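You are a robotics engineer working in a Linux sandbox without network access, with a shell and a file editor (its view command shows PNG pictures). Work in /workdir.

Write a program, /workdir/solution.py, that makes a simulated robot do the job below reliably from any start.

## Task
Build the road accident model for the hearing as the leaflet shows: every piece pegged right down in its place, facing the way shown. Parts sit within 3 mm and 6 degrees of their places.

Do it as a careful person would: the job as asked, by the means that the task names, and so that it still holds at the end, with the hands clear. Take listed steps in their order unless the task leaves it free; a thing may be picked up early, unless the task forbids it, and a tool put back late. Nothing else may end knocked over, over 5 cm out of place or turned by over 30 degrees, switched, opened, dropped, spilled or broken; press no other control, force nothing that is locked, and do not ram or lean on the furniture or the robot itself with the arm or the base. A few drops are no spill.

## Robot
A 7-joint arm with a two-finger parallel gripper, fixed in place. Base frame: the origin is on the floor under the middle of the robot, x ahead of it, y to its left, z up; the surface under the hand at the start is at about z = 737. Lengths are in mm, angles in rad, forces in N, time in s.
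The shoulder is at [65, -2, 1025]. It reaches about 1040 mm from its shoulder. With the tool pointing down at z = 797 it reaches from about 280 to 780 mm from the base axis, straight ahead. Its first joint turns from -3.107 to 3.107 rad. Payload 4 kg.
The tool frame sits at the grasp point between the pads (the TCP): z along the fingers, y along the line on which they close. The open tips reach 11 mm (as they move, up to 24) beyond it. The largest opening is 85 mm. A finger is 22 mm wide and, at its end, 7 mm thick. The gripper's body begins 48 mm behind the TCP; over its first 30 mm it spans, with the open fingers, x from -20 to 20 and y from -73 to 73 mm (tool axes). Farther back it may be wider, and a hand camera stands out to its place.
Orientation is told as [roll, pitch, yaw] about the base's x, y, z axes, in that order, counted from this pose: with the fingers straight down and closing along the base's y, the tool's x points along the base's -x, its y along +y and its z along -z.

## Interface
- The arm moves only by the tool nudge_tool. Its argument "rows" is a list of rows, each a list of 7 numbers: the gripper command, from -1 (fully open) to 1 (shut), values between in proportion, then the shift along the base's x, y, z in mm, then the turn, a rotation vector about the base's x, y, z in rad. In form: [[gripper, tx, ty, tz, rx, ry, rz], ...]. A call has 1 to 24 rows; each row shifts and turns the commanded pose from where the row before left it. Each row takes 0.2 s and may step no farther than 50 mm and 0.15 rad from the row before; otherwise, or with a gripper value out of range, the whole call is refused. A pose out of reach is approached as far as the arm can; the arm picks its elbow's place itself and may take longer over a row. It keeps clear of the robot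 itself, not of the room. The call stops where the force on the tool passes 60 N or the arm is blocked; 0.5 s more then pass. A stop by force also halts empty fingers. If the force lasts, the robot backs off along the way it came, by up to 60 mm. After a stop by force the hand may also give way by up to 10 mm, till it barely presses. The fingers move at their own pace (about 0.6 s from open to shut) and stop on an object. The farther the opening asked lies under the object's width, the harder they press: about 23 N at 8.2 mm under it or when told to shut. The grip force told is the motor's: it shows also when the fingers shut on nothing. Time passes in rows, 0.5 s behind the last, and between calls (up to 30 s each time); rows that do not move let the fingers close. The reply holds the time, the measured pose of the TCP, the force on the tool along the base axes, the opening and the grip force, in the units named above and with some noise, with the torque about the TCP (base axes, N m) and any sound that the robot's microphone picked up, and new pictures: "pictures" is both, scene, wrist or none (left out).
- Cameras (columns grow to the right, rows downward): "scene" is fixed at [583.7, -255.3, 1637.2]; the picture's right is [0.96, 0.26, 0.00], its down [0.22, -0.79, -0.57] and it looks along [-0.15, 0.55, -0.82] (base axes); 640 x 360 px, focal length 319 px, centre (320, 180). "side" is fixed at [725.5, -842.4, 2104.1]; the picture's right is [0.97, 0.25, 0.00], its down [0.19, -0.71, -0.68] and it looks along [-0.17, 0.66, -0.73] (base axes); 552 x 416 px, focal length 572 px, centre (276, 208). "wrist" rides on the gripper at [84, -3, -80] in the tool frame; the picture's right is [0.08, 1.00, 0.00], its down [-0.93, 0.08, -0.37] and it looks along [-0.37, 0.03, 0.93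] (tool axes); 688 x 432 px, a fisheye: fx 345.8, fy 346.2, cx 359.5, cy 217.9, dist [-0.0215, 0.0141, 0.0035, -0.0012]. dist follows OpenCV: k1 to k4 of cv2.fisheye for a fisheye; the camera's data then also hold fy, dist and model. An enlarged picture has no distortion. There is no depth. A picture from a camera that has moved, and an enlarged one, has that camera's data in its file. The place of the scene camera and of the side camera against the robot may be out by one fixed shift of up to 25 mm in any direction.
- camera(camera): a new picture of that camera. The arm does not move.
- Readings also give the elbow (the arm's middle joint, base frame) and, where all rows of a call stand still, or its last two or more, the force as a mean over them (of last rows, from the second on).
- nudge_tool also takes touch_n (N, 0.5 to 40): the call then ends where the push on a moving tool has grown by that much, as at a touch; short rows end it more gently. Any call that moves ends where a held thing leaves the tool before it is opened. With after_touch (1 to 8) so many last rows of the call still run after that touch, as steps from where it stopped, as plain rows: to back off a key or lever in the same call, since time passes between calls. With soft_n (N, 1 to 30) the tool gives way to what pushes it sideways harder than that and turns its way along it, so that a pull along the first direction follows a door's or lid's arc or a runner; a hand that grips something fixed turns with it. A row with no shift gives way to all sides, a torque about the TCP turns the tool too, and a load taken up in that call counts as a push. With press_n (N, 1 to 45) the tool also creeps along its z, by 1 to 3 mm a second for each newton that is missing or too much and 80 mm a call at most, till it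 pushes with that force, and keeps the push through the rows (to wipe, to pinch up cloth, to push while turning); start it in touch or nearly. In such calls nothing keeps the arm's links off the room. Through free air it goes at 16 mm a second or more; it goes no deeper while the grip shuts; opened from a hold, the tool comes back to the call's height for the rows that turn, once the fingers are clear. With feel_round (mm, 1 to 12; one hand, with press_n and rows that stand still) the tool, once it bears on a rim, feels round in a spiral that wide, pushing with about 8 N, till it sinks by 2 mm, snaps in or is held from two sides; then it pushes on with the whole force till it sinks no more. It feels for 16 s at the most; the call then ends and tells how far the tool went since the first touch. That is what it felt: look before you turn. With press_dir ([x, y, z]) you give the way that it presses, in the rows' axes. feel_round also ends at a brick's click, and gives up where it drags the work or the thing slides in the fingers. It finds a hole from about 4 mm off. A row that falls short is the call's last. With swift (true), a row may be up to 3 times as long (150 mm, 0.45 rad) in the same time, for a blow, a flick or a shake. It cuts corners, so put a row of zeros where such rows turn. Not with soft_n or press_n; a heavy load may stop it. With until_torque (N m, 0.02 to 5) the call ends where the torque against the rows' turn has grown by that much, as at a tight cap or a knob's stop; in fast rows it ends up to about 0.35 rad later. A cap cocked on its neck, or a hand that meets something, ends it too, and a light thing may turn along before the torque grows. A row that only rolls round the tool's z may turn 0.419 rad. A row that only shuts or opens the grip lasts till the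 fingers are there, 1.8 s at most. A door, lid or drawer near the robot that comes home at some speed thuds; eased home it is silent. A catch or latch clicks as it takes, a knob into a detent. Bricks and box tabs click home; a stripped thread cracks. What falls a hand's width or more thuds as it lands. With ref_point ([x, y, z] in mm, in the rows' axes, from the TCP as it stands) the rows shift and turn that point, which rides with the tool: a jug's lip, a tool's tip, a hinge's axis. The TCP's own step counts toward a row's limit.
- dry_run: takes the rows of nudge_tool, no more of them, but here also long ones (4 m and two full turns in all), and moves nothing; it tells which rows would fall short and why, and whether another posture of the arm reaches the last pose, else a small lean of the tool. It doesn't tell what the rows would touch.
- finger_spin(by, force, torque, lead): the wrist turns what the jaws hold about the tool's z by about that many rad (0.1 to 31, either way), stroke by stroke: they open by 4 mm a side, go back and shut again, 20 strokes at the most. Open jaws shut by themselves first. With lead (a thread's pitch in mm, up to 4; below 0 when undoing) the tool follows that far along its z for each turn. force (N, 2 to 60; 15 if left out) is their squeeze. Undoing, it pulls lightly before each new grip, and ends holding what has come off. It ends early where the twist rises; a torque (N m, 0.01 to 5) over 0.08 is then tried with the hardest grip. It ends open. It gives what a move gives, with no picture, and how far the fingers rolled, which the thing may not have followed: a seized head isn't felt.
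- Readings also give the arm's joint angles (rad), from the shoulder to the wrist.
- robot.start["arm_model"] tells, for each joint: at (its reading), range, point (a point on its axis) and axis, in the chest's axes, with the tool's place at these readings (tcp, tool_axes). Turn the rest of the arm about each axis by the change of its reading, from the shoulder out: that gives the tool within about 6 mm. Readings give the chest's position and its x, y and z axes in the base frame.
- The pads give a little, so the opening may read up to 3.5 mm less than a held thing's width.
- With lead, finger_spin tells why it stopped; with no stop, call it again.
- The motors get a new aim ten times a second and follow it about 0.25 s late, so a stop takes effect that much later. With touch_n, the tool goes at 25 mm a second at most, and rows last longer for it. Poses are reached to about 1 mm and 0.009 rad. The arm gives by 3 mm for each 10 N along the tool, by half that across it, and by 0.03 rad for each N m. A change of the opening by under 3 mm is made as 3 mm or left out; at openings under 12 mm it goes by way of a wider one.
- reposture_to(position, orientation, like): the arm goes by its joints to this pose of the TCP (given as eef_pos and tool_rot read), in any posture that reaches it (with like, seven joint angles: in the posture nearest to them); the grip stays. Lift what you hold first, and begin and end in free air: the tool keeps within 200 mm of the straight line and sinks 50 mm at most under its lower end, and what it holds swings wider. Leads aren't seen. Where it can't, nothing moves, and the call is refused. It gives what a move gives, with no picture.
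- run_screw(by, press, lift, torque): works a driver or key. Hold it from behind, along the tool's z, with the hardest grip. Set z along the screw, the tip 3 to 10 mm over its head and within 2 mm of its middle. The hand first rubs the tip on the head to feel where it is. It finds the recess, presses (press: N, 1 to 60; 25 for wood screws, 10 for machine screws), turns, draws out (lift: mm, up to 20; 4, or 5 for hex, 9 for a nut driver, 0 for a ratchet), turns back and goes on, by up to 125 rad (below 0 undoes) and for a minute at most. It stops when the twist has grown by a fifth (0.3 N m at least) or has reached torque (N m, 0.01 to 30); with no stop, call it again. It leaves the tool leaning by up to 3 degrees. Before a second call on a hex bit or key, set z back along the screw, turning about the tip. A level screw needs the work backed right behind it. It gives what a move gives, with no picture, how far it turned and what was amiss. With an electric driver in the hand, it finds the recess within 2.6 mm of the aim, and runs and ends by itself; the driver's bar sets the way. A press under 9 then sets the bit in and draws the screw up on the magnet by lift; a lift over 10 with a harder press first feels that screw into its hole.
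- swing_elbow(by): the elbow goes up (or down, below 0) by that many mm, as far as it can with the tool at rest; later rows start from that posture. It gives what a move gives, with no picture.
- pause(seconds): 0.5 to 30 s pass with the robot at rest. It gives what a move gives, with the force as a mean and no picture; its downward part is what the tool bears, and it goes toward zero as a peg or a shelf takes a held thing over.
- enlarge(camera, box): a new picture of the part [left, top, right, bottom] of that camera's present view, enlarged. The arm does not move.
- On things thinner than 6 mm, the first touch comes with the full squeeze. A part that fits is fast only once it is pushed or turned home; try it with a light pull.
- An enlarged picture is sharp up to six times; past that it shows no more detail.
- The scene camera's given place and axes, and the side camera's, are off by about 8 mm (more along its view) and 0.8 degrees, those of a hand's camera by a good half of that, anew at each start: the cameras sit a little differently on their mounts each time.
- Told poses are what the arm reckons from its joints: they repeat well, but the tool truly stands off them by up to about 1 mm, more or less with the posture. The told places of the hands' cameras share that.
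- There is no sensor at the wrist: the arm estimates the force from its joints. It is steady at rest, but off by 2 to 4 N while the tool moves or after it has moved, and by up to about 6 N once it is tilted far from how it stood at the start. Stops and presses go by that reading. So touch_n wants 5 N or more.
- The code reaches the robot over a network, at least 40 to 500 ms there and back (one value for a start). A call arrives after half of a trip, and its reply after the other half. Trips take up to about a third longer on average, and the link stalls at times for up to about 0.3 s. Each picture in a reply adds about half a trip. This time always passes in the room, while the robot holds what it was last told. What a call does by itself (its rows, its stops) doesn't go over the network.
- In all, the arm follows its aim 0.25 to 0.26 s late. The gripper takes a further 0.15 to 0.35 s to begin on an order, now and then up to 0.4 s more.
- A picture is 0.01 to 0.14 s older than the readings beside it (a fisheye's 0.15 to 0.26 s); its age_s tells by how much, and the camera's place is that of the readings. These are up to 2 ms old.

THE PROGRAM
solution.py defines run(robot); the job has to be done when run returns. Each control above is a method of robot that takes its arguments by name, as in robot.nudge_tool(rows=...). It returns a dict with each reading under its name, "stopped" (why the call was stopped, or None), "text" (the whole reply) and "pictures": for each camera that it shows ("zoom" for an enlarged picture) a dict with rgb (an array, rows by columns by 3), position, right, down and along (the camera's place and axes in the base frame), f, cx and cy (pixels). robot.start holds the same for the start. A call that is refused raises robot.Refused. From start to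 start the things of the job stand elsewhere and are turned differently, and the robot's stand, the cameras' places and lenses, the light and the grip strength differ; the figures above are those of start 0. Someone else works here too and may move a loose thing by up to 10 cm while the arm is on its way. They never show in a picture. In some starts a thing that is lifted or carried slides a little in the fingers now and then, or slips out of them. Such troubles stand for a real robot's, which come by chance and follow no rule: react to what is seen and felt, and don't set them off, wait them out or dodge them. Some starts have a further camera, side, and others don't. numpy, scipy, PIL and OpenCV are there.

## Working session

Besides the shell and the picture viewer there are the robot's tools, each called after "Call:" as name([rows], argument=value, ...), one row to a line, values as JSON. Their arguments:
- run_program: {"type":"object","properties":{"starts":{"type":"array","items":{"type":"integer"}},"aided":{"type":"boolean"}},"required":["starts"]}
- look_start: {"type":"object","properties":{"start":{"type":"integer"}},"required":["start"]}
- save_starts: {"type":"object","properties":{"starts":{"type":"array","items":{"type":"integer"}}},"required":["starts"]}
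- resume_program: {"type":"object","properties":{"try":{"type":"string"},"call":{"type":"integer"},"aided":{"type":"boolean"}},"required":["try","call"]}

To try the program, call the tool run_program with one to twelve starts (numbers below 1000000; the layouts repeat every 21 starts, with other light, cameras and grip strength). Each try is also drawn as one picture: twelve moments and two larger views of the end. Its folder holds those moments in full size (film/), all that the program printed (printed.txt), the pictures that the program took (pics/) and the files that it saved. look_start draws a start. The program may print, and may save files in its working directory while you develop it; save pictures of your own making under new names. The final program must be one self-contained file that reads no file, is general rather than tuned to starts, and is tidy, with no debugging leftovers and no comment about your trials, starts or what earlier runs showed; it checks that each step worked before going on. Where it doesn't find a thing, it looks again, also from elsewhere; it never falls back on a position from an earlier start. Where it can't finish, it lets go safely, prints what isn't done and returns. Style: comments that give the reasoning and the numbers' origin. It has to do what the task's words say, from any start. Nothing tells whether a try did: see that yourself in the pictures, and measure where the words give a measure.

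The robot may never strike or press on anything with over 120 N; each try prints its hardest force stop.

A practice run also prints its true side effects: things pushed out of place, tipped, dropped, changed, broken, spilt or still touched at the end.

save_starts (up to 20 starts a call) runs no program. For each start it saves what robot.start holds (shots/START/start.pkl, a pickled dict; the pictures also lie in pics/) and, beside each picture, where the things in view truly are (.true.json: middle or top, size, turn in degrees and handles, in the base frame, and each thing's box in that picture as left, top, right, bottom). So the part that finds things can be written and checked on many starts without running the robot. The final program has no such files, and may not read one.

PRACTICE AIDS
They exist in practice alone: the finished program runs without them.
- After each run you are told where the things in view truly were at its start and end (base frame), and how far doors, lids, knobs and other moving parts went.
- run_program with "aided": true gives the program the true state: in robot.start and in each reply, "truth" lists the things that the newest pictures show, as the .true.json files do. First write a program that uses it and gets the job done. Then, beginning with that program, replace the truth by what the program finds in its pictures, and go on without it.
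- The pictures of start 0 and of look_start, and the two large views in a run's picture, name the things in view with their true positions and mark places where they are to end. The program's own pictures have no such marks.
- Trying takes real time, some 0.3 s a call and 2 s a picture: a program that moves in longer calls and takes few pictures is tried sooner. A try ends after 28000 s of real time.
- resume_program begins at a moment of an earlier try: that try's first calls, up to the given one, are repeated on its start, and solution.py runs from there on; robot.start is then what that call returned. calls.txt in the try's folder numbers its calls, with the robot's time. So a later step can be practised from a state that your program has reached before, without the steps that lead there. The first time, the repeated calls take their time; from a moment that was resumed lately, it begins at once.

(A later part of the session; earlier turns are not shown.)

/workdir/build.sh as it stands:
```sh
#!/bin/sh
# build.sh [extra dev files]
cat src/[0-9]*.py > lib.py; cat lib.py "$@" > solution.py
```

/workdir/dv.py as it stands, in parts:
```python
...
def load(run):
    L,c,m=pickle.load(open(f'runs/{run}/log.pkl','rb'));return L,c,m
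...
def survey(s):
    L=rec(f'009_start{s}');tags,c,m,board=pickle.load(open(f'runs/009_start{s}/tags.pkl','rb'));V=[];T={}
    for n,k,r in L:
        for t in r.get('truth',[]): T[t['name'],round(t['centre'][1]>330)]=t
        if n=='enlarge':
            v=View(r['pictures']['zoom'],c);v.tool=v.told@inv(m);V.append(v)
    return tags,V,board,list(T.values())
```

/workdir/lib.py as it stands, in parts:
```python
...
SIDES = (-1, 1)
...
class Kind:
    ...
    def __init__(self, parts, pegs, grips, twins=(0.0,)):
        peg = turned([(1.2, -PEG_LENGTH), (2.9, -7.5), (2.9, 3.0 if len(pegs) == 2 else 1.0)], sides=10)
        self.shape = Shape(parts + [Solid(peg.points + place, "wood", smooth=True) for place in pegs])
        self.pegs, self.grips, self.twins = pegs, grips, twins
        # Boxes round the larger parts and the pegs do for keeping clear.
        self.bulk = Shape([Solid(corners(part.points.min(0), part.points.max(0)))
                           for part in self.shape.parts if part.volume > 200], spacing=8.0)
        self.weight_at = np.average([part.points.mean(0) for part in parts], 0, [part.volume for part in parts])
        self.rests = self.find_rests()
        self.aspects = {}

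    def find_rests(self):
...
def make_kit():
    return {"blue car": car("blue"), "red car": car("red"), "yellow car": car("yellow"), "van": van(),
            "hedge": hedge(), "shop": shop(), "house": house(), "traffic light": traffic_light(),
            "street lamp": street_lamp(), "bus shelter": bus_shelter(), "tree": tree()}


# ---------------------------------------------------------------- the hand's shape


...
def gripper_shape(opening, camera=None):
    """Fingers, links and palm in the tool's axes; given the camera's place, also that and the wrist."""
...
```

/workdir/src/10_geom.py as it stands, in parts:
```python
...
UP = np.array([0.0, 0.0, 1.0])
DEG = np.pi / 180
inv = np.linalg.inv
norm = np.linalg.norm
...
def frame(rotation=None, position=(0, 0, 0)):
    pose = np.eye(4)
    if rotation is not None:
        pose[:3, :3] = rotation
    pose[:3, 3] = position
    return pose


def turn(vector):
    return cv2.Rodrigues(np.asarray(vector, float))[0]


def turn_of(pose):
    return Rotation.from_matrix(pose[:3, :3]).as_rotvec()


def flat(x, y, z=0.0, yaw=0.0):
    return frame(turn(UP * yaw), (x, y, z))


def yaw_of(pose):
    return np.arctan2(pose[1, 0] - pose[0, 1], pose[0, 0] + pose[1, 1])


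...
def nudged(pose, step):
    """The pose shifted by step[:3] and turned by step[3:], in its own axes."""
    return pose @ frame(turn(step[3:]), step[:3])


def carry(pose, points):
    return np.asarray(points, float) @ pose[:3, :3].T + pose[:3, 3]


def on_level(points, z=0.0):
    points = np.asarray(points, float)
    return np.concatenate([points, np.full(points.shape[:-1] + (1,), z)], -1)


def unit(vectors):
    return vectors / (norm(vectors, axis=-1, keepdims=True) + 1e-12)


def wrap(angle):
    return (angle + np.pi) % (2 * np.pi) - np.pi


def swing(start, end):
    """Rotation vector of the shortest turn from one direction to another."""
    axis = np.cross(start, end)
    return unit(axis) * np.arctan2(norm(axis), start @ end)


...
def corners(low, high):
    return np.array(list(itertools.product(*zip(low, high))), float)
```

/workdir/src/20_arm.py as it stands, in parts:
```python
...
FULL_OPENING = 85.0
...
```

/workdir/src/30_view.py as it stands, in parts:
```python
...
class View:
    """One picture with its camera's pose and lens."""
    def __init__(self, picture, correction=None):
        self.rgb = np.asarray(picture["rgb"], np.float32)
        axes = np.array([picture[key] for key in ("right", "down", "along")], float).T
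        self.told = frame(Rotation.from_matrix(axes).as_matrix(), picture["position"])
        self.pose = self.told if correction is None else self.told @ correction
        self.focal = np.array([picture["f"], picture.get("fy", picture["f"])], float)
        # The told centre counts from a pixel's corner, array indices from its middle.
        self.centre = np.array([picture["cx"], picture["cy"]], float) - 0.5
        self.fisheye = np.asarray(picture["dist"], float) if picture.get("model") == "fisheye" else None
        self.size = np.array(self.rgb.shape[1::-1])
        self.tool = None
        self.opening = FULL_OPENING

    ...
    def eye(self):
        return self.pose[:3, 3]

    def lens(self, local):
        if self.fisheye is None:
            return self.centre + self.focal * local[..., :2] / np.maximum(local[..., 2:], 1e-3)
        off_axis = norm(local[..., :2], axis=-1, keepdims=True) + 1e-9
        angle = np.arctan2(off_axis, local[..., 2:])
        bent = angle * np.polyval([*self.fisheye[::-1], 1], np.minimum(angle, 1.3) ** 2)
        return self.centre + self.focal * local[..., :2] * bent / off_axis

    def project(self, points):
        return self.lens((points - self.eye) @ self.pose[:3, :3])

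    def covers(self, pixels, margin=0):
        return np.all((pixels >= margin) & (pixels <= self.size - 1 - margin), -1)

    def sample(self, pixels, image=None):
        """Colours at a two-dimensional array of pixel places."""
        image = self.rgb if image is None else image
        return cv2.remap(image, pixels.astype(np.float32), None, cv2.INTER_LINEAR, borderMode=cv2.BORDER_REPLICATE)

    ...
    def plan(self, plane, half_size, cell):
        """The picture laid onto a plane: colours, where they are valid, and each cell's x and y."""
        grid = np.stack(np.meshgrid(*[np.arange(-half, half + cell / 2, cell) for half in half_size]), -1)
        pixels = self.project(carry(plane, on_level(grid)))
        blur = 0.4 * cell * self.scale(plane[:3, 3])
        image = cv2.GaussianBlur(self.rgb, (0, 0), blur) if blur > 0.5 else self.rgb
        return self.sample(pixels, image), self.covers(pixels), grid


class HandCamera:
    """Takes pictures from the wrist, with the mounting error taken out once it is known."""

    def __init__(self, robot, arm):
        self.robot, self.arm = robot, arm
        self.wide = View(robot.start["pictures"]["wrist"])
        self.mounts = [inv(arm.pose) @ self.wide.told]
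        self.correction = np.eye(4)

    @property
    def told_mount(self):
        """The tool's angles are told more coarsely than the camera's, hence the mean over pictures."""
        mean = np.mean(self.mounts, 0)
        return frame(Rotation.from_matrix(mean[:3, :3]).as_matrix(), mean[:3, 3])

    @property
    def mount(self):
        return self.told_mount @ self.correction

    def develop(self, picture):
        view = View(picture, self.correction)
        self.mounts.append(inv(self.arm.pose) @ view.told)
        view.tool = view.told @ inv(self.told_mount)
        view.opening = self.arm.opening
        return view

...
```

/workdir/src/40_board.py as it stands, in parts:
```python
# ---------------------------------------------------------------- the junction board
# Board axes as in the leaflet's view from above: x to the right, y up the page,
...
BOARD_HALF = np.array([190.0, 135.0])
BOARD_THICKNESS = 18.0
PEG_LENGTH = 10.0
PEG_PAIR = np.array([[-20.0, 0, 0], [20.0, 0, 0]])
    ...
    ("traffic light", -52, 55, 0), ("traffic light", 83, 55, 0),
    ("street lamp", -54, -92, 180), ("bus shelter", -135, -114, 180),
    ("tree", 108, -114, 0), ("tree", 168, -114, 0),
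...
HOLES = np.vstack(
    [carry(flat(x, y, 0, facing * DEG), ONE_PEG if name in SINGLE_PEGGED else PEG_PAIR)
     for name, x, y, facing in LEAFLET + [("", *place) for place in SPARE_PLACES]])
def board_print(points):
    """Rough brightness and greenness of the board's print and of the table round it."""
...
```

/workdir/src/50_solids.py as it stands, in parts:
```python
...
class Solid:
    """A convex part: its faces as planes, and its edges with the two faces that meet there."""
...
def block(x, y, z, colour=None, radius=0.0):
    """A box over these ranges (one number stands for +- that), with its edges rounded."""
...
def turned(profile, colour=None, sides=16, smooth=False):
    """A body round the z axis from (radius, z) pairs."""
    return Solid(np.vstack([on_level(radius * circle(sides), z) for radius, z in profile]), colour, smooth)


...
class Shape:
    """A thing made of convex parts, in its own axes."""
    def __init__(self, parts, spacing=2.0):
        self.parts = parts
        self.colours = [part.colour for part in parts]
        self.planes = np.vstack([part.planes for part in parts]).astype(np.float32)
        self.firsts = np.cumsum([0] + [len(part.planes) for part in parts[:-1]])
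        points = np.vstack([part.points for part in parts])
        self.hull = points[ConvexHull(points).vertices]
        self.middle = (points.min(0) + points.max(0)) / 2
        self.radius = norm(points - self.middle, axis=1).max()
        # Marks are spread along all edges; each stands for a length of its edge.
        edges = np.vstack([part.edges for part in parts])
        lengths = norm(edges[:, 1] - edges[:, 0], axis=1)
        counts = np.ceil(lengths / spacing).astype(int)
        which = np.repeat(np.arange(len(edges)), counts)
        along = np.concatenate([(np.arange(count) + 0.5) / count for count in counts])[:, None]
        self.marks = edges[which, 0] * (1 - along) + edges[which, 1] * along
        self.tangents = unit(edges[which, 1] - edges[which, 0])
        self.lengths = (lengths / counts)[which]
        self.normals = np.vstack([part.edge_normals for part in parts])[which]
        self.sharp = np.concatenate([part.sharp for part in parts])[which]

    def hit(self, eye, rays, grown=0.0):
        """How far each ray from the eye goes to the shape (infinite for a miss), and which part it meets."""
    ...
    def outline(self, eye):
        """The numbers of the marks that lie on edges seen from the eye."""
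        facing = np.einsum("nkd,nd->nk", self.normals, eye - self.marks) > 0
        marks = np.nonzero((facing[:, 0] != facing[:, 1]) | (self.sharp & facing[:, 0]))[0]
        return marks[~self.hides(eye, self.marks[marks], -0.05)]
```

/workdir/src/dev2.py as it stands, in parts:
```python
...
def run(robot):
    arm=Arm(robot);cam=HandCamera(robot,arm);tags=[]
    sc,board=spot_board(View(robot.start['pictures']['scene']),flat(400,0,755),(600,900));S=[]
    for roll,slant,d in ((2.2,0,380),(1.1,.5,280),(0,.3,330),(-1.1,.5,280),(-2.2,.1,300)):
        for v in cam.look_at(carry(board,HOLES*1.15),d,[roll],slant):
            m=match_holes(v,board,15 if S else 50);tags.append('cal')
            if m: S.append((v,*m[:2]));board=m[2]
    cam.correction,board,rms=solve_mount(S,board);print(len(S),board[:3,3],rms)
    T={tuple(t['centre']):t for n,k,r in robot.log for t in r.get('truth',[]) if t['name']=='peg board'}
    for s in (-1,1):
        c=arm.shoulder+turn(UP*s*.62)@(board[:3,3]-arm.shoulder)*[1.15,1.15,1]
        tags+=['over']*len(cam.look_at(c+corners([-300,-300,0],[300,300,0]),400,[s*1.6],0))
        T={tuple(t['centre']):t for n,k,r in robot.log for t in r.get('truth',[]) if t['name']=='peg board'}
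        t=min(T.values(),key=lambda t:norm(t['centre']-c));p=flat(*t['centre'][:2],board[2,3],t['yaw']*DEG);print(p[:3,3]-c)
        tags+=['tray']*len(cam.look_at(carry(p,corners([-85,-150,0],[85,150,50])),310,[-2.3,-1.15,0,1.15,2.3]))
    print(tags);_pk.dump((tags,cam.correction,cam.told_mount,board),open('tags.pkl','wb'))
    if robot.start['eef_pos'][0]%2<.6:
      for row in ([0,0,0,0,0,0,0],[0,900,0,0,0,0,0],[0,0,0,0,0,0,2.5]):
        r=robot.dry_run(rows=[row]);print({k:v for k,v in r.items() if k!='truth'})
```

View /workdir/m.png

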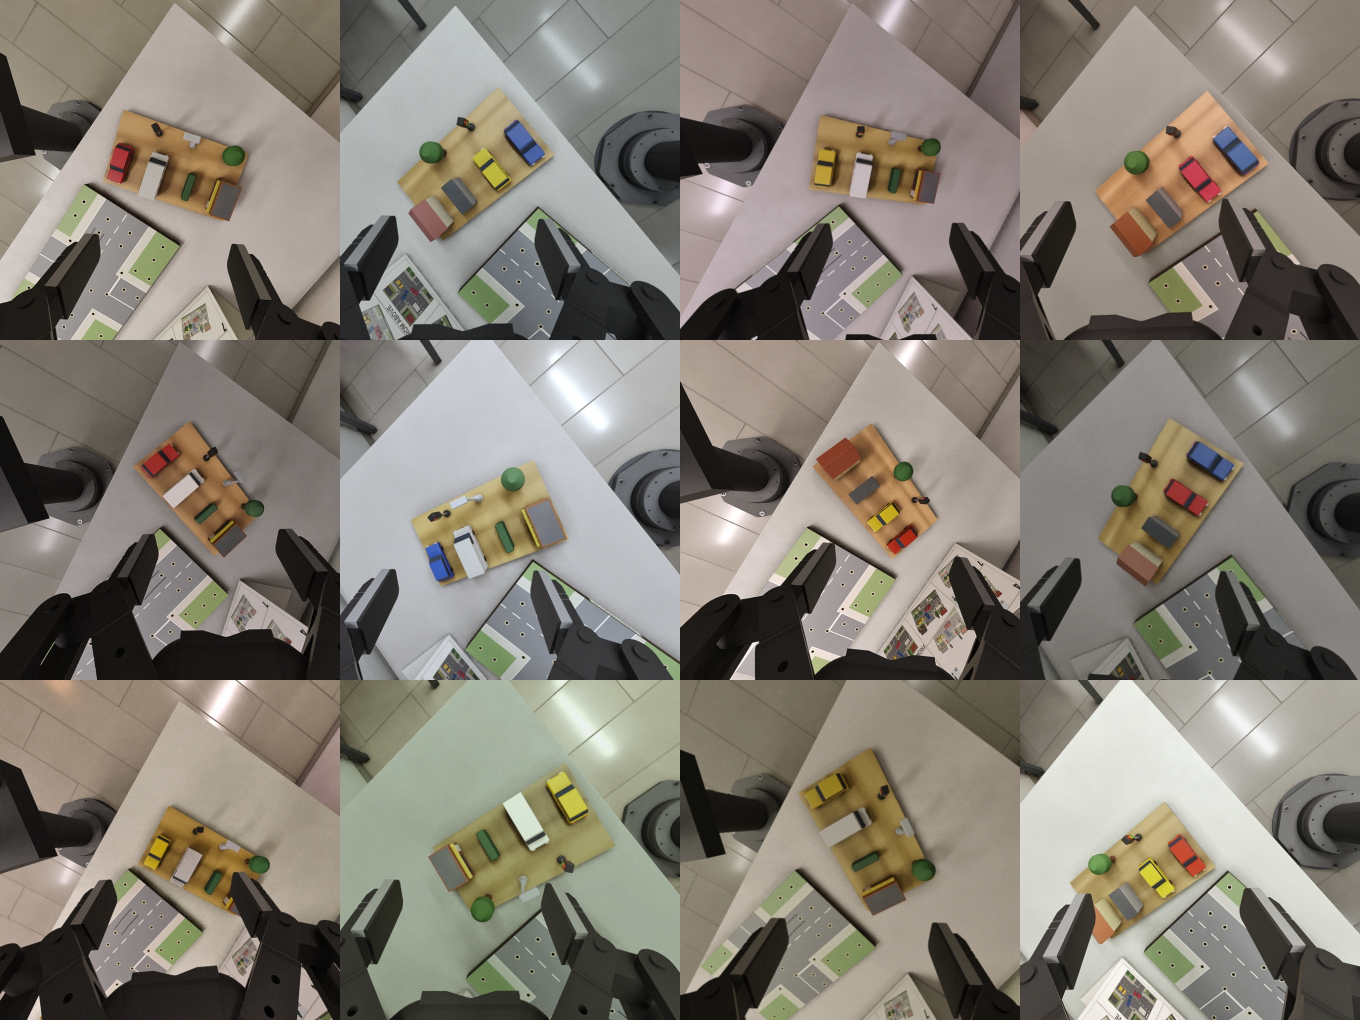

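```bash
cd /workdir && python3 - <<'E'
s=open('src/30_view.py').read()
s=s.replace('''        return self.sample(pixels, image), self.covers(pixels), grid

''','''        return self.sample(pixels, image), self.covers(pixels), grid

    @functools.cached_property
    def shade(self):
        """Logarithms make an edge's strength independent of the light; the offset damps grain in the dark."""
        return cv2.GaussianBlur(np.log(self.rgb * self.gain + 25), (0, 0), 0.9)

    @functools.cached_property
    def tones(self):
        """Red against green, blue against green, and brightness."""
        return self.shade @ np.float32([[1, 0, 1 / 3], [-1, -1, 1 / 3], [0, 1, 1 / 3]])

    @functools.cached_property
    def edge_distances(self):
        """For each of eight directions: how many pixels it is to the nearest edge that runs that way."""
        slopes = np.array([cv2.Sobel(self.shade, cv2.CV_32F, *way) / 8 for way in ((1, 0), (0, 1))])
        steepest = norm(slopes, axis=0).argmax(-1)[None, ..., None]
        right, down = np.take_along_axis(slopes, steepest, -1)[..., 0]
        edges = cv2.Canny(np.int16(1e4 * right), np.int16(1e4 * down), 120, 240, L2gradient=True) > 0
        runs = np.arctan2(down, right) * 8 / np.pi + 4
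        return np.float16([cv2.distanceTransform(np.uint8(~edges | (abs((runs - k + 4) % 8 - 4) > 0.95)),
                                                 cv2.DIST_L2, 3).clip(0, 200) for k in range(8)])

''').replace('''        self.tool = None
''','''        self.gain = np.float32(1)
        self.tool = None
''').replace('''        self.correction = np.eye(4)
''','''        self.correction = np.eye(4)
        self.gain = np.float32(1)
''').replace('''        view.opening = self.arm.opening
''','''        view.opening, view.gain = self.arm.opening, self.gain
''')
open('src/30_view.py','w').write(s)
s=open('src/40_board.py').read()
s+='''def white_balance(views, board):
    """Gains that make the road mid grey; it fills half of the board, so the median is the road's."""
    road = []
    for view in views:
        colours, valid, grid = view.plan(board, BOARD_HALF, 10.0)
        road.append(colours[valid & (board_print(grid)[0] == 0.5)])
    return np.float32(128 / np.median(np.vstack(road), 0))


'''.replace('; it fills half of the board, so the median is the road\'s.','.')
open('src/40_board.py','w').write(s)
s=open('src/50_solids.py').read()
s=s.replace('''        self.sharp = np.concatenate([part.sharp for part in parts])[which]
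''','''        self.sharp = np.concatenate([part.sharp for part in parts])[which]
        self.aspects = {}
''')
open('src/50_solids.py','w').write(s)
s=open('src/55_kit.py').read()
s=s.replace("        self.aspects = {}\n","")
s=s.replace('''# ---------------------------------------------------------------- the hand's shape
''','''def junction_shape():
    """The board with the edges of its print (kerbs, lawns and holes) as very thin plates."""
    parts = [block(*BOARD_HALF, (-BOARD_THICKNESS, -0.2), "road")]
    for x, y in itertools.product(SIDES, SIDES):
        for setback, level, colour in ((0, -0.1, "kerb"), (22.4, 0, "lawn")):
            parts.append(block((15 + x * (54.8 + setback), x * BOARD_HALF[0]),
                               (-15 + y * (59.7 + setback), y * BOARD_HALF[1]), (-1, level), colour))
    disc = turned([(3.15, -1), (3.15, 0.1)], sides=12).points
    return Shape(parts + [Solid(disc + hole, "black") for hole in HOLES], spacing=4.0)


def peg_board_shape():
    return Shape([block(*PEG_BOARD_HALF, (-BOARD_THICKNESS, 0), "plank")], spacing=4.0)


# ---------------------------------------------------------------- the hand's shape
''')
open('src/55_kit.py','w').write(s)
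s=open('src/40_board.py').read()
s=s.replace("BOARD_THICKNESS = 18.0\n","PEG_BOARD_HALF = np.array([85.0, 150.0])\nBOARD_THICKNESS = 18.0\n")
open('src/40_board.py','w').write(s)
E
cat > src/60_see.py <<'E'
# ---------------------------------------------------------------- recognising things

PAINTS = {}

# How far a fit may depart from its first pose: three shifts and three turns.
STANDING = np.array([10, 10, 0.4, 0.002, 0.002, 0.3])
FREE = np.array([10, 10, 10, 0.3, 0.3, 0.3])


class Thing:
    """A shape with its pose in the room."""

    def __init__(self, shape, pose=None):
        self.shape, self.pose = shape, pose

    @property
    def middle(self):
        return carry(self.pose, self.shape.middle)


class Sight:
    """A picture together with the known things that may hide what is looked for."""

    def __init__(self, view, others=()):
        self.view = view
        self.covers = [*others, Thing(gripper_shape(round(min(view.opening, FULL_OPENING))), view.tool)]

    @functools.cached_property
    def blind(self):
        """The pixels on those things, and a frame that stands for all outside the picture."""
        view = self.view
        mask = np.ones(view.rgb.shape[:2], np.uint8)
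        mask[1:-1, 1:-1] = 0
        for thing in self.covers:
            for part in thing.shape.parts:
                local = carry(inv(view.pose) @ thing.pose, part.points)
                if local[:, 2].min() > 5:
                    cv2.fillConvexPoly(mask, cv2.convexHull(np.int32(view.lens(local).round())), 1)
        return cv2.dilate(mask, np.ones((7, 7))) > 0

    def indices(self, pixels):
        columns, rows = np.moveaxis(np.clip(pixels + 0.5, 0, self.view.size - 1).astype(np.int32), -1, 0)
        return rows, columns

    def find_edges(self, shape, marks, pose, reach):
        """Looks across each mark for the picture's edge, preferring one within `reach` mm.

        Gives each edge's offset in mm, how that changes with a nudge of the pose, and how much it counts."""
        view = self.view
        pixels = view.project(carry(pose, shape.marks[marks]))
        along = unit(view.project(carry(pose, shape.marks[marks] + 0.5 * shape.tangents[marks])) - pixels)
        across = along[:, ::-1] * [1, -1]
        scale = np.median(view.focal[0] / norm(carry(pose, shape.marks[marks]) - view.eye, axis=1))
        reach = max(reach * scale, 1.0)
        step = max(0.5, reach / 15)
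        offsets = np.arange(-3 * reach - 1, 3 * reach + 1, step)
        profiles = sum(view.sample((pixels + side * along)[:, None] + across[:, None] * offsets[:, None], view.shade)
                       for side in (-1.5, 0, 1.5)) / 3
        slope = norm(np.gradient(profiles, step, axis=1), axis=2)
        before, here, after = slope[:, :-2], slope[:, 1:-1], slope[:, 2:]
        # An edge counts half at a slope of 4 % a pixel; grain and soft shadows stay well under that.
        merit = (here > before) * (here >= after) * here / (here + 0.04) * np.exp(-0.5 * (offsets[1:-1] / reach) ** 2)
        best = np.arange(len(marks)), merit.argmax(1)
        peak = np.clip((after[best] - before[best]) / (2 * here[best] - before[best] - after[best] + 1e-9), -1, 1)
        moves = [view.project(carry(nudged(pose, 1e-4 * way), shape.marks[marks])) - pixels for way in np.eye(6)]
        return ((offsets[1:-1][best[1]] + peak * step / 2) / scale, np.sum(moves * across, -1).T / (1e-4 * scale),
                merit[best] ** 2 * shape.lengths[marks])

    def weigh(self, poses, aspects, slack):
        """For each pose: the length of outline that is met by edges and that is in view, then the same
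        for the area in the right colour, and the whole length."""
        view = self.view
        points, lengths, areas, paints = aspects
        count = lengths.shape[1]
        in_camera = np.float32(inv(view.pose) @ poses)
        local = points @ in_camera[:, :3, :3].transpose(0, 2, 1) + in_camera[:, None, :3, 3]
        pixels = view.lens(local)
        rows, columns = self.indices(pixels[:, count:])
        seen = ~self.blind[rows, columns]
        run = pixels[:, :count] - pixels[:, count:2 * count]
        way = np.int32(np.round(np.arctan2(run[..., 1], run[..., 0]) * 8 / np.pi)) % 8
        gaps = view.edge_distances[way, rows[:, :count], columns[:, :count]]
        met = np.exp(-0.5 * (gaps / (0.8 + slack * view.focal[0] / np.maximum(local[:, :count, 2], 20))) ** 2)
        # Strong colours vary most with light and gloss; brightness varies with the side that is seen.
        spread = (0.07 + 0.2 * norm(paints[..., :2], axis=-1, keepdims=True)) * [1, 1, 0] + [0, 0, 0.35]
        unlike = np.sum(((view.tones[rows[:, count:], columns[:, count:]] - paints) / spread) ** 2, -1)
        edge, area = lengths * seen[:, :count], areas * seen[:, count:]
        return np.array([values.sum(1) for values in (edge * met, edge, area / (1 + (unlike / 7) ** 2), area, lengths)])


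def fit(shape, pose, sights, freedom, reach=2.5, pivot=None):
    """Draws a pose onto the edges in the pictures, searching ever nearer.

    `freedom` counts in the axes of the pose `pivot`, by default the thing's own."""
    pivot = pose if pivot is None else pivot
    pivot_on_thing = inv(pose) @ pivot

    def departure(candidate):
        change = inv(pivot) @ candidate @ pivot_on_thing
        return np.r_[change[:3, 3], turn_of(change)] / freedom

    for width in np.geomspace(reach, 0.3, 5):
        outlines = [shape.outline(carry(inv(pose), sight.view.eye)) for sight in sights]
        for _ in range(3):
            slopes = [np.array([departure(nudged(pose, 1e-5 * way)) - departure(pose) for way in np.eye(6)]).T / 1e-5]
            gaps = [-departure(pose)]
            for sight, marks in zip(sights, outlines):
                marks = marks[~sight.blind[sight.indices(sight.view.project(carry(pose, shape.marks[marks])))]]
                if len(marks):
                    offsets, moves, merits = sight.find_edges(shape, marks, pose, width)
                    # Errors are alike along an edge, so about 10 mm of it make one measurement.
                    weights = np.sqrt(merits / 10) / width
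                    slopes.append(moves * weights[:, None])
                    gaps.append(offsets * weights)
            pose = nudged(pose, np.linalg.lstsq(np.vstack(slopes), np.concatenate(gaps), rcond=None)[0])
    return pose


def aspect(shape, eye, count):
    """How a shape looks from an eye, as `count` marks on its outline and as many patches on its faces.

    Gives the points (the marks moved along their edges, the marks, the patches),
    each mark's length, and each patch's area and paint."""
    marks = shape.outline(eye)
    lengths = shape.lengths[marks] * norm(np.cross(shape.tangents[marks], unit(shape.marks[marks] - eye)), axis=1)
    marks = marks[np.searchsorted(np.cumsum(lengths), (np.arange(count) + 0.5) / count * lengths.sum())]
    # Rays are spread evenly (by the golden ratio) over the shape's extent across the line of sight.
    axes = turn(swing(UP, unit(shape.middle - eye + 1e-3)))
    hull = (shape.hull - eye) @ axes
    extent = hull[:, :2] / hull[:, 2:]
    spread = (np.arange(8 * count)[:, None] + 0.5) * [1 / (8 * count), 0.618034] % 1
    rays = unit(on_level(extent.min(0) + np.ptp(extent, axis=0) * spread, 1)) @ axes.T
    ranges, parts = shape.hit(eye, rays)
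    hits = np.nonzero(np.isfinite(ranges))[0]
    area = np.prod(np.ptp(extent, axis=0) * hull[:, 2].mean()) * len(hits) / len(rays)
    hits = hits[np.arange(count) * len(hits) // count]
    points = np.vstack([shape.marks[marks] + shape.tangents[marks], shape.marks[marks],
                        eye + rays[hits] * ranges[hits, None]])
    return [np.float32(values) for values in (points, np.full(count, lengths.sum() / count), np.full(count, area / count),
                                              [PAINTS[shape.colours[part]] for part in parts[hits]])]


def total(sums):
    """The share of the outline met times the share of colour matched; what is hidden counts as doubtful."""
    met, length, matched, area, whole = sums
    seen = length / whole
    trust = seen / (seen + 0.4 * (1 - seen))
    return trust * met / (length + 1e-6) * matched / (area + 1e-6) + (1 - trust) * 0.15


def likeness(shape, pose, sights):
    """How well the pictures show the shape in this pose, from 0 to 1."""
    return float(total(sum(
        sight.weigh(pose[None], [values[None] for values in aspect(shape, carry(inv(pose), sight.view.eye), 250)], 0.5)
        for sight in sights))[0])


def rough_likeness(shape, poses, sights, slack):
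    """The same for many poses at once, with edges counted within `slack` mm.

    Directions of view within about 10 degrees share one aspect, which is kept."""
    scores = []
    for batch in np.array_split(poses, len(poses) // 4000 + 1):
        sums = 0
        for sight in sights:
            eyes = np.einsum("nij,ni->nj", batch[:, :3, :3], sight.view.eye - batch[:, :3, 3]) - shape.middle
            keys = np.c_[6 * unit(eyes), 2 * np.log(norm(eyes, axis=1))].round().astype(int)
            _, examples, which = np.unique(keys @ 32 ** np.arange(4), return_index=True, return_inverse=True)
            keys = [tuple(key) for key in keys[examples]]
            for key in set(keys) - set(shape.aspects):
                shape.aspects[key] = aspect(shape, shape.middle + unit(np.array(key[:3])) * np.exp(key[3] / 2), 32)
            aspects = [np.array(values)[which] for values in zip(*map(shape.aspects.get, keys))]
            sums = sums + sight.weigh(batch, aspects, slack)
        scores.append(total(sums))
    return np.concatenate(scores)


def best_distinct(shape, poses, scores, count, apart):
    """The best poses, no two of which put the shape's box within `apart` mm of the same place."""
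    poses = poses[np.argsort(-scores)[:5000]]
    box = corners(shape.hull.min(0), shape.hull.max(0))
    boxes = box @ poses[:, :3, :3].transpose(0, 2, 1) + poses[:, None, :3, 3]
    left, chosen = np.ones(len(poses), bool), []
    while left.any() and len(chosen) < count:
        chosen.append(left.argmax())
        left &= norm(boxes - boxes[chosen[-1]], axis=2).max(1) > apart
    return poses[chosen]


def search(shape, seeds, sights, freedom, slack=3.0, breadth=24):
    """The best pose near any of the seeds, which lie about 1.5 `slack` apart, and its likeness.

    The best seeds climb by random steps that shrink; the best of those are fitted to the edges."""
    dice = np.random.default_rng(0)
    poses = best_distinct(shape, seeds, rough_likeness(shape, seeds, sights, slack), breadth, 3 * slack)
    for width in np.geomspace(slack, slack / 3, 6):
        spread = np.minimum(0.7 * width / np.repeat([1, 0.6 * shape.radius], 3), freedom / 3)
        steps = dice.normal(0, spread, (60, 6)) * (np.arange(60) > 0)[:, None]
        about_middle = [frame(turn(step[3:]), shape.middle + step[:3]) @ frame(None, -shape.middle) for step in steps]
        tries = poses[:, None] @ np.array(about_middle)
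        scores = rough_likeness(shape, tries.reshape(-1, 4, 4), sights, width).reshape(len(poses), -1)
        poses = tries[np.arange(len(poses)), scores.argmax(1)]
    poses = [fit(shape, pose, sights, freedom, slack / 2)
             for pose in best_distinct(shape, poses, scores.max(1), breadth // 8, 2 * slack)]
    return max(((likeness(shape, pose, sights), pose) for pose in poses), key=first)


def spread_out(plane, half_size, step, yaws, rests=(np.eye(4),)):
    """Poses on a grid over a plane, in each of the rests at each of the turns."""
    turns = np.array([flat(0, 0, 0, yaw) @ rest for yaw in yaws for rest in rests])
    grid = np.stack(np.meshgrid(*[np.arange(-half, half + 0.1, step) for half in half_size]), -1).reshape(-1, 2)
    poses = np.tile(np.float32(turns), (len(grid), 1, 1, 1))
    poses[..., :2, 3] += grid[:, None]
    return np.float32(plane) @ poses.reshape(-1, 4, 4)


E
./build.sh; cat > t2.py <<'E'
from dv import *
K=make_kit();OUT={};C={}
for s in (0,1,2,7,8,9,10,11,12,13,14,15):
    tags,V,board,T=survey(s);g=white_balance(V[:5],board)
    for v in V: v.gain=g
    P=[]
    for t in T:
        n=t['name'].replace('model ','')
        if n in K or n=='peg board':
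            th=Thing(K[n].shape if n in K else peg_board_shape(),flat(*t['centre'][:2],board[2,3],t['yaw']*DEG)@flat(0,{'shop':3.5,'street lamp':9}.get(n,0)));th.name=n;P.append(th)
    b=Thing(junction_shape(),board);b.name='junction board'
    for th in P+[b]:
        vs=V[:5] if th is b else V[12:17] if th.pose[1,3]>330 else V[6:11]
        S=[Sight(v,[o for o in P if o is not th and 'board' not in o.name]) for v in vs]
        p=fit(th.shape,th.pose,S,STANDING,1.5);d=inv(th.pose)@p;th.pose=p
        OUT.setdefault(s,[]).append((th.name,p))
        if norm(d[:2,3])>1.8 or abs(yaw_of(d))>.05 and th.name!='tree' or th is b: print(s,th.name,d[:3,3],round(yaw_of(d)/DEG,1))
        for si in S:
            v=si.view;eye=carry(inv(p),v.eye);tg=np.random.uniform(th.shape.hull.min(0),th.shape.hull.max(0),(1500,3));r=unit(tg-eye);d,k=th.shape.hit(eye,r);ok=np.isfinite(d)
            ix=si.indices(v.project(carry(p,eye+r[ok]*d[ok,None])));vis=~si.blind[ix]
            for c,t in zip(k[ok][vis],v.tones[ix][vis]): C.setdefault((th.shape.colours[c],th.name),{}).setdefault(s,[]).append(t)
pickle.dump(OUT,open('gt.pkl','wb'))
for k in sorted(C):
    m=np.array([np.median(x,0) for x in C[k].values()]);a=np.vstack(list(C[k].values()))
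    if len(a)>400: print(k,len(a),np.median(a,0),'between',m.std(0),'all',a.std(0))
E
time python3 t2.py
```

```text
0 junction board [ 0.1  -0.    0.31] 0.0
1 junction board [0.1  0.03 0.27] 0.0
2 junction board [ 0.1  -0.04  0.09] 0.0
7 junction board [ 0.01  0.11 -0.11] -0.0
8 junction board [ 0.06 -0.11 -0.19] 0.0
9 junction board [ 0.12 -0.02  0.19] 0.0
10 junction board [0.11 0.01 0.24] 0.0
11 junction board [0.01 0.08 0.08] -0.0
12 junction board [0.12 0.03 0.46] 0.0
13 shop [-2.26  0.54  0.02] 1.4
13 street lamp [-1.13 -1.41 -0.03] 0.7
13 tree [-1.02 -1.62 -0.81] -0.1
13 red car [-1.44  1.38 -0.65] 1.3
13 house [ 2.26 -0.07 -0.95] 1.2
13 junction board [0.11 0.01 0.47] -0.0
14 junction board [0.1  0.01 0.27] 0.0
15 junction board [0.14 0.01 0.16] 0.0
('bark', 'tree') 8330 [ 0.26 -0.28  4.03] between [0.04 0.07 0.08] all [0.07 0.08 0.2 ]
('black', 'blue car') 1100 [ 0.12 -0.11  3.77] between [0.02 0.03 0.12] all [0.06 0.13 0.22]
('black', 'junction board') 761 [ 0.04 -0.13  3.74] between [0.02 0.02 0.14] all [0.03 0.06 0.49]
('black', 'red car') 1094 [ 0.23 -0.18  3.76] between [0.06 0.06 0.12] all [0.16 0.08 0.21]
('black', 'traffic light') 109195 [ 0.07 -0.08  4.12] between [0.01 0.02 0.09] all [0.08 0.09 0.28]
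('black', 'van') 447 [ 0.14 -0.17  3.93] between [0.02 0.02 0.16] all [0.04 0.06 0.31]
('black', 'yellow car') 1018 [ 0.18 -0.33  3.77] between [0.02 0.1  0.15] all [0.05 0.19 0.25]
('blue', 'blue car') 64469 [-0.21  0.4   4.76] between [0.04 0.06 0.09] all [0.11 0.12 0.27]
('brick', 'shop') 21895 [ 0.35 -0.28  4.38] between [0.03 0.07 0.12] all [0.07 0.13 0.28]
('cream', 'house') 18710 [ 0.08 -0.21  5.  ] between [0.03 0.06 0.17] all [0.04 0.07 0.22]
('cream', 'shop') 1904 [ 0.08 -0.12  4.9 ] between [0.02 0.03 0.17] all [0.04 0.06 0.23]
('glass', 'blue car') 16908 [-0.08  0.12  4.32] between [0.01 0.02 0.09] all [0.07 0.1  0.22]
('glass', 'red car') 16813 [0.08 0.05 4.29] between [0.02 0.03 0.12] all [0.22 0.09 0.21]
('glass', 'shop') 4304 [ 0.06 -0.06  3.95] between [0.03 0.04 0.11] all [0.08 0.14 0.15]
('glass', 'van') 7445 [-0.02  0.02  4.11] between [0.03 0.04 0.15] all [0.05 0.07 0.24]
('glass', 'yellow car') 16716 [ 0.01 -0.07  4.3 ] between [0.03 0.04 0.11] all [0.09 0.24 0.26]
('green', 'traffic light') 3698 [-0.35 -0.51  4.34] between [0.1  0.07 0.12] all [0.22 0.12 0.24]
('hedge', 'hedge') 85792 [-0.24 -0.3   4.31] between [0.03 0.03 0.11] all [0.07 0.04 0.26]
('kerb', 'junction board') 14613 [ 0.01 -0.04  5.31] between [0.01 0.01 0.02] all [0.01 0.03 0.07]
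('lawn', 'junction board') 17978 [-0.11 -0.32  4.98] between [0.02 0.03 0.01] all [0.03 0.06 0.1 ]
('leaf', 'tree') 114453 [-0.29 -0.46  4.39] between [0.03 0.07 0.08] all [0.07 0.08 0.21]
('plank', 'peg board') 104570 [ 0.15 -0.34  4.91] between [0.03 0.07 0.04] all [0.05 0.1  0.24]
('red', 'red car') 65190 [ 0.82 -0.11  4.57] between [0.09 0.12 0.11] all [0.2  0.14 0.27]
('red', 'traffic light') 4035 [ 0.77 -0.16  4.28] between [0.1  0.15 0.12] all [0.21 0.18 0.22]
('road', 'junction board') 54367 [-0.    0.    5.03] between [0. 0. 0.] all [0.01 0.01 0.09]
('slate', 'bus shelter') 61007 [-0.   -0.    4.62] between [0.   0.01 0.07] all [0.02 0.02 0.18]
('slate', 'shop') 45245 [ 0.02 -0.    4.63] between [0.01 0.01 0.14] all [0.04 0.03 0.16]
('steel', 'bus shelter') 24971 [ 0.05 -0.06  4.66] between [0.03 0.04 0.17] all [0.03 0.05 0.28]
('steel', 'traffic light') 18538 [ 0.07 -0.09  4.46] between [0.01 0.03 0.09] all [0.04 0.06 0.25]
('tile', 'house') 64988 [ 0.43 -0.24  4.65] between [0.05 0.14 0.15] all [0.08 0.14 0.19]
('white', 'blue car') 401 [ 0.02 -0.04  5.12] between [0.01 0.02 0.12] all [0.05 0.1  0.23]
('white', 'van') 77520 [ 0.01 -0.03  5.22] between [0.01 0.01 0.1 ] all [0.03 0.04 0.23]
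('yellow', 'shop') 12667 [ 0.13 -0.73  4.78] between [0.03 0.14 0.11] all [0.05 0.17 0.24]
('yellow', 'traffic light') 3713 [ 0.3  -0.59  4.52] between [0.05 0.12 0.12] all [0.12 0.19 0.23]
('yellow', 'yellow car') 64759 [ 0.1  -0.85  4.92] between [0.03 0.13 0.13] all [0.06 0.24 0.26]
('zinc', 'street lamp') 41049 [ 0.01 -0.02  5.01] between [0.   0.01 0.07] all [0.03 0.04 0.19]
real	0m36.891s
user	1m4.217s
sys	0m0.434s
```

```bash
cd /workdir && python3 - <<'E'
s=open('src/60_see.py').read()
s=s.replace('PAINTS = {}\n','''# The usual tones (see View.tones) of the kit's paints, measured with the road as mid grey.
PAINTS = {
    "bark": (0.26, -0.28, 4.0), "black": (0.06, -0.07, 4.0), "blue": (-0.21, 0.4, 4.7), "brick": (0.35, -0.28, 4.4),
    "cream": (0.08, -0.21, 4.95), "glass": (-0.03, 0.03, 4.2), "green": (-0.4, -0.5, 4.4), "hedge": (-0.24, -0.3, 4.3),
    "kerb": (0.01, -0.04, 5.3), "lawn": (-0.11, -0.32, 5.0), "leaf": (-0.29, -0.45, 4.4), "plank": (0.15, -0.36, 4.9),
    "red": (0.8, -0.11, 4.55), "road": (0.0, 0.0, 5.0), "slate": (0.0, 0.0, 4.6), "steel": (0.04, -0.05, 4.55),
    "tile": (0.46, -0.28, 4.6), "white": (0.01, -0.03, 5.25), "wood": (0.15, -0.3, 4.8), "yellow": (0.11, -0.8, 4.9),
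    "zinc": (0.01, -0.02, 5.0),
}
''')
open('src/60_see.py','w').write(s)
s=open('dv.py').read()
s="import os\nos.environ['OMP_NUM_THREADS']=os.environ['OPENBLAS_NUM_THREADS']='1'\n"+s+'''cv2.setNumThreads(1)
def par(f,xs):
    import multiprocessing as mp
    with mp.Pool(2,maxtasksperchild=1) as p:
        for r in p.imap(f,xs):
            if r is not None: print(r,flush=True)
SS=(0,1,2,7,8,9,10,11,12,13,14,15)
'''
open('dv.py','w').write(s)
E
./build.sh; cat > t3.py <<'E'
from dv import *
K=make_kit();GT=pickle.load(open('gt.pkl','rb'))
def f(s):
    tags,V,board,T=survey(s);g=white_balance(V[:5],board);out=f'{s}:';t0=time.time()
    for v in V: v.gain=g
    shape=peg_board_shape()
    for side,i in ((-1,5),(1,11)):
        c=np.array([60,0,0])+turn(UP*side*.62)@(board[:3,3]-[60,0,0])*[1.2,1.2,1]
        sc,tray=search(shape,spread_out(flat(*c),(250,250),12,np.arange(0,180,6)*DEG),[Sight(V[i],[Thing(junction_shape(),board)])],STANDING,8)
        e=min(norm(p[:3,3]-tray[:3,3]) for n,p in GT[s] if n=='peg board');out+=f'\n tray {sc:.2f} e{e:.1f}'
        S=[Sight(v) for v in V[i+1:i+6:2]];fp=[]
        for n,k in K.items():
            yaws=np.arange(0,360/len(k.twins),90 if len(k.pegs)==2 else 30)*DEG
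            sc,p=search(k.shape,spread_out(tray,PEG_BOARD_HALF-15,4.5,yaws),S,STANDING)
            d=[inv(q)@p for m,q in GT[s] if m==n and norm(q[:2,3]-tray[:2,3])<180]
            if d:
                bad=norm(d[0][:3,3])>1.5 or min(abs(wrap(yaw_of(d[0])-t)) for t in k.twins)>(.3 if n=='tree' else .06)
                out+=f' {n.split()[0][:4]} {sc:.2f}'+(f'!!{d[0][:3,3]}{yaw_of(d[0])/DEG:.0f}' if bad else '')
            else: fp.append((round(sc,2),n))
        out+=f' FP {max(fp)}'
    return out+f' t={time.time()-t0:.0f}'
par(f,[int(a) for a in sys.argv[1:]] or SS)
E
time python3 t3.py
```

```text
0:
 tray 0.66 e0.4 blue 0.78 yell 0.76 hous 0.90 traf 0.75 bus 0.83 tree 0.92 FP (0.21, 'van')
 tray 0.59 e0.7 red 0.73 van 0.79 hedg 0.93 shop 0.84 traf 0.82 stre 0.87 tree 0.88 FP (0.39, 'bus shelter') t=21
1:
 tray 0.66 e0.6 blue 0.76 yell 0.77 hous 0.83 traf 0.75 bus 0.81 tree 0.90 FP (0.24, 'street lamp')
 tray 0.56 e0.3 red 0.78 van 0.80 hedg 0.93 shop 0.81 traf 0.81 stre 0.87 tree 0.82 FP (0.33, 'bus shelter') t=22
2:
 tray 0.65 e0.6 blue 0.75 red 0.74 hous 0.83 traf 0.66 bus 0.81 tree 0.90 FP (0.27, 'street lamp')
 tray 0.60 e0.6 yell 0.75 van 0.80 hedg 0.92 shop 0.81 traf 0.75 stre 0.85 tree 0.88 FP (0.32, 'bus shelter') t=21
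7:
 tray 0.66 e0.1 blue 0.74 red 0.73 hous 0.84 traf 0.68 bus 0.78 tree 0.88 FP (0.22, 'shop')
 tray 0.60 e0.6 yell 0.77 van 0.77 hedg 0.89 shop 0.83 traf 0.74 stre 0.84 tree 0.80 FP (0.32, 'bus shelter') t=22
8:
 tray 0.72 e0.6 blue 0.76 yell 0.80 hous 0.86 traf 0.72 bus 0.81 tree 0.90 FP (0.27, 'van')
 tray 0.66 e0.8 red 0.76 van 0.81 hedg 0.93 shop 0.83 traf 0.83 stre 0.85 tree 0.88 FP (0.33, 'bus shelter') t=20
9:
 tray 0.60 e1.1 blue 0.75 van 0.84 hedg 0.93 shop 0.84 traf 0.65 stre 0.81 tree 0.87 FP (0.36, 'bus shelter')
 tray 0.62 e0.4 red 0.72 yell 0.73 hous 0.85 traf 0.81 bus 0.73 tree 0.90 FP (0.2, 'shop') t=20
10:
 tray 0.60 e1.2 blue 0.77 van 0.87 hedg 0.91 shop 0.80 traf 0.78 stre 0.81 tree 0.91 FP (0.37, 'bus shelter')
 tray 0.63 e0.4 red 0.71 yell 0.67 hous 0.86 traf 0.81 bus 0.76 tree 0.92 FP (0.25, 'shop') t=21
11:
 tray 0.65 e0.4 blue 0.75 red 0.73 hous 0.88 traf 0.68 bus 0.81 tree 0.89 FP (0.26, 'street lamp')
 tray 0.56 e0.8 yell 0.74 van 0.78 hedg 0.90 shop 0.80 traf 0.71 stre 0.81 tree 0.82 FP (0.31, 'bus shelter') t=21
12:
 tray 0.67 e0.6 blue 0.73 red 0.75 hous 0.82 traf 0.72 bus 0.82 tree 0.90 FP (0.28, 'shop')
 tray 0.57 e0.4 yell 0.59 van 0.75 hedg 0.90 shop 0.81 traf 0.75 stre 0.82 tree 0.79 FP (0.36, 'bus shelter') t=21
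13:
 tray 0.65 e1.4 yell 0.71 van 0.82 hedg 0.92 shop 0.80 traf 0.72 stre 0.85 tree 0.90 FP (0.33, 'bus shelter')
 tray 0.68 e1.6 blue 0.79 red 0.75 hous 0.84 traf 0.74 bus 0.77 tree 0.91 FP (0.3, 'street lamp') t=21
14:
 tray 0.63 e0.5 blue 0.77 red 0.74 hous 0.86 traf 0.76 bus 0.79 tree 0.87 FP (0.25, 'street lamp')
 tray 0.61 e0.6 yell 0.69 van 0.75 hedg 0.91 shop 0.82 traf 0.75 stre 0.83 tree 0.88 FP (0.36, 'bus shelter') t=19
15:
 tray 0.63 e2.5 red 0.71 yell 0.81 hous 0.82 traf 0.65 bus 0.78 tree 0.87 FP (0.25, 'van')
 tray 0.60 e1.2 blue 0.75 van 0.82 hedg 0.92 shop 0.85 traf 0.71 stre 0.85 tree 0.81 FP (0.27, 'house') t=20
real	2m7.998s
user	4m6.898s
sys	0m2.082s
```

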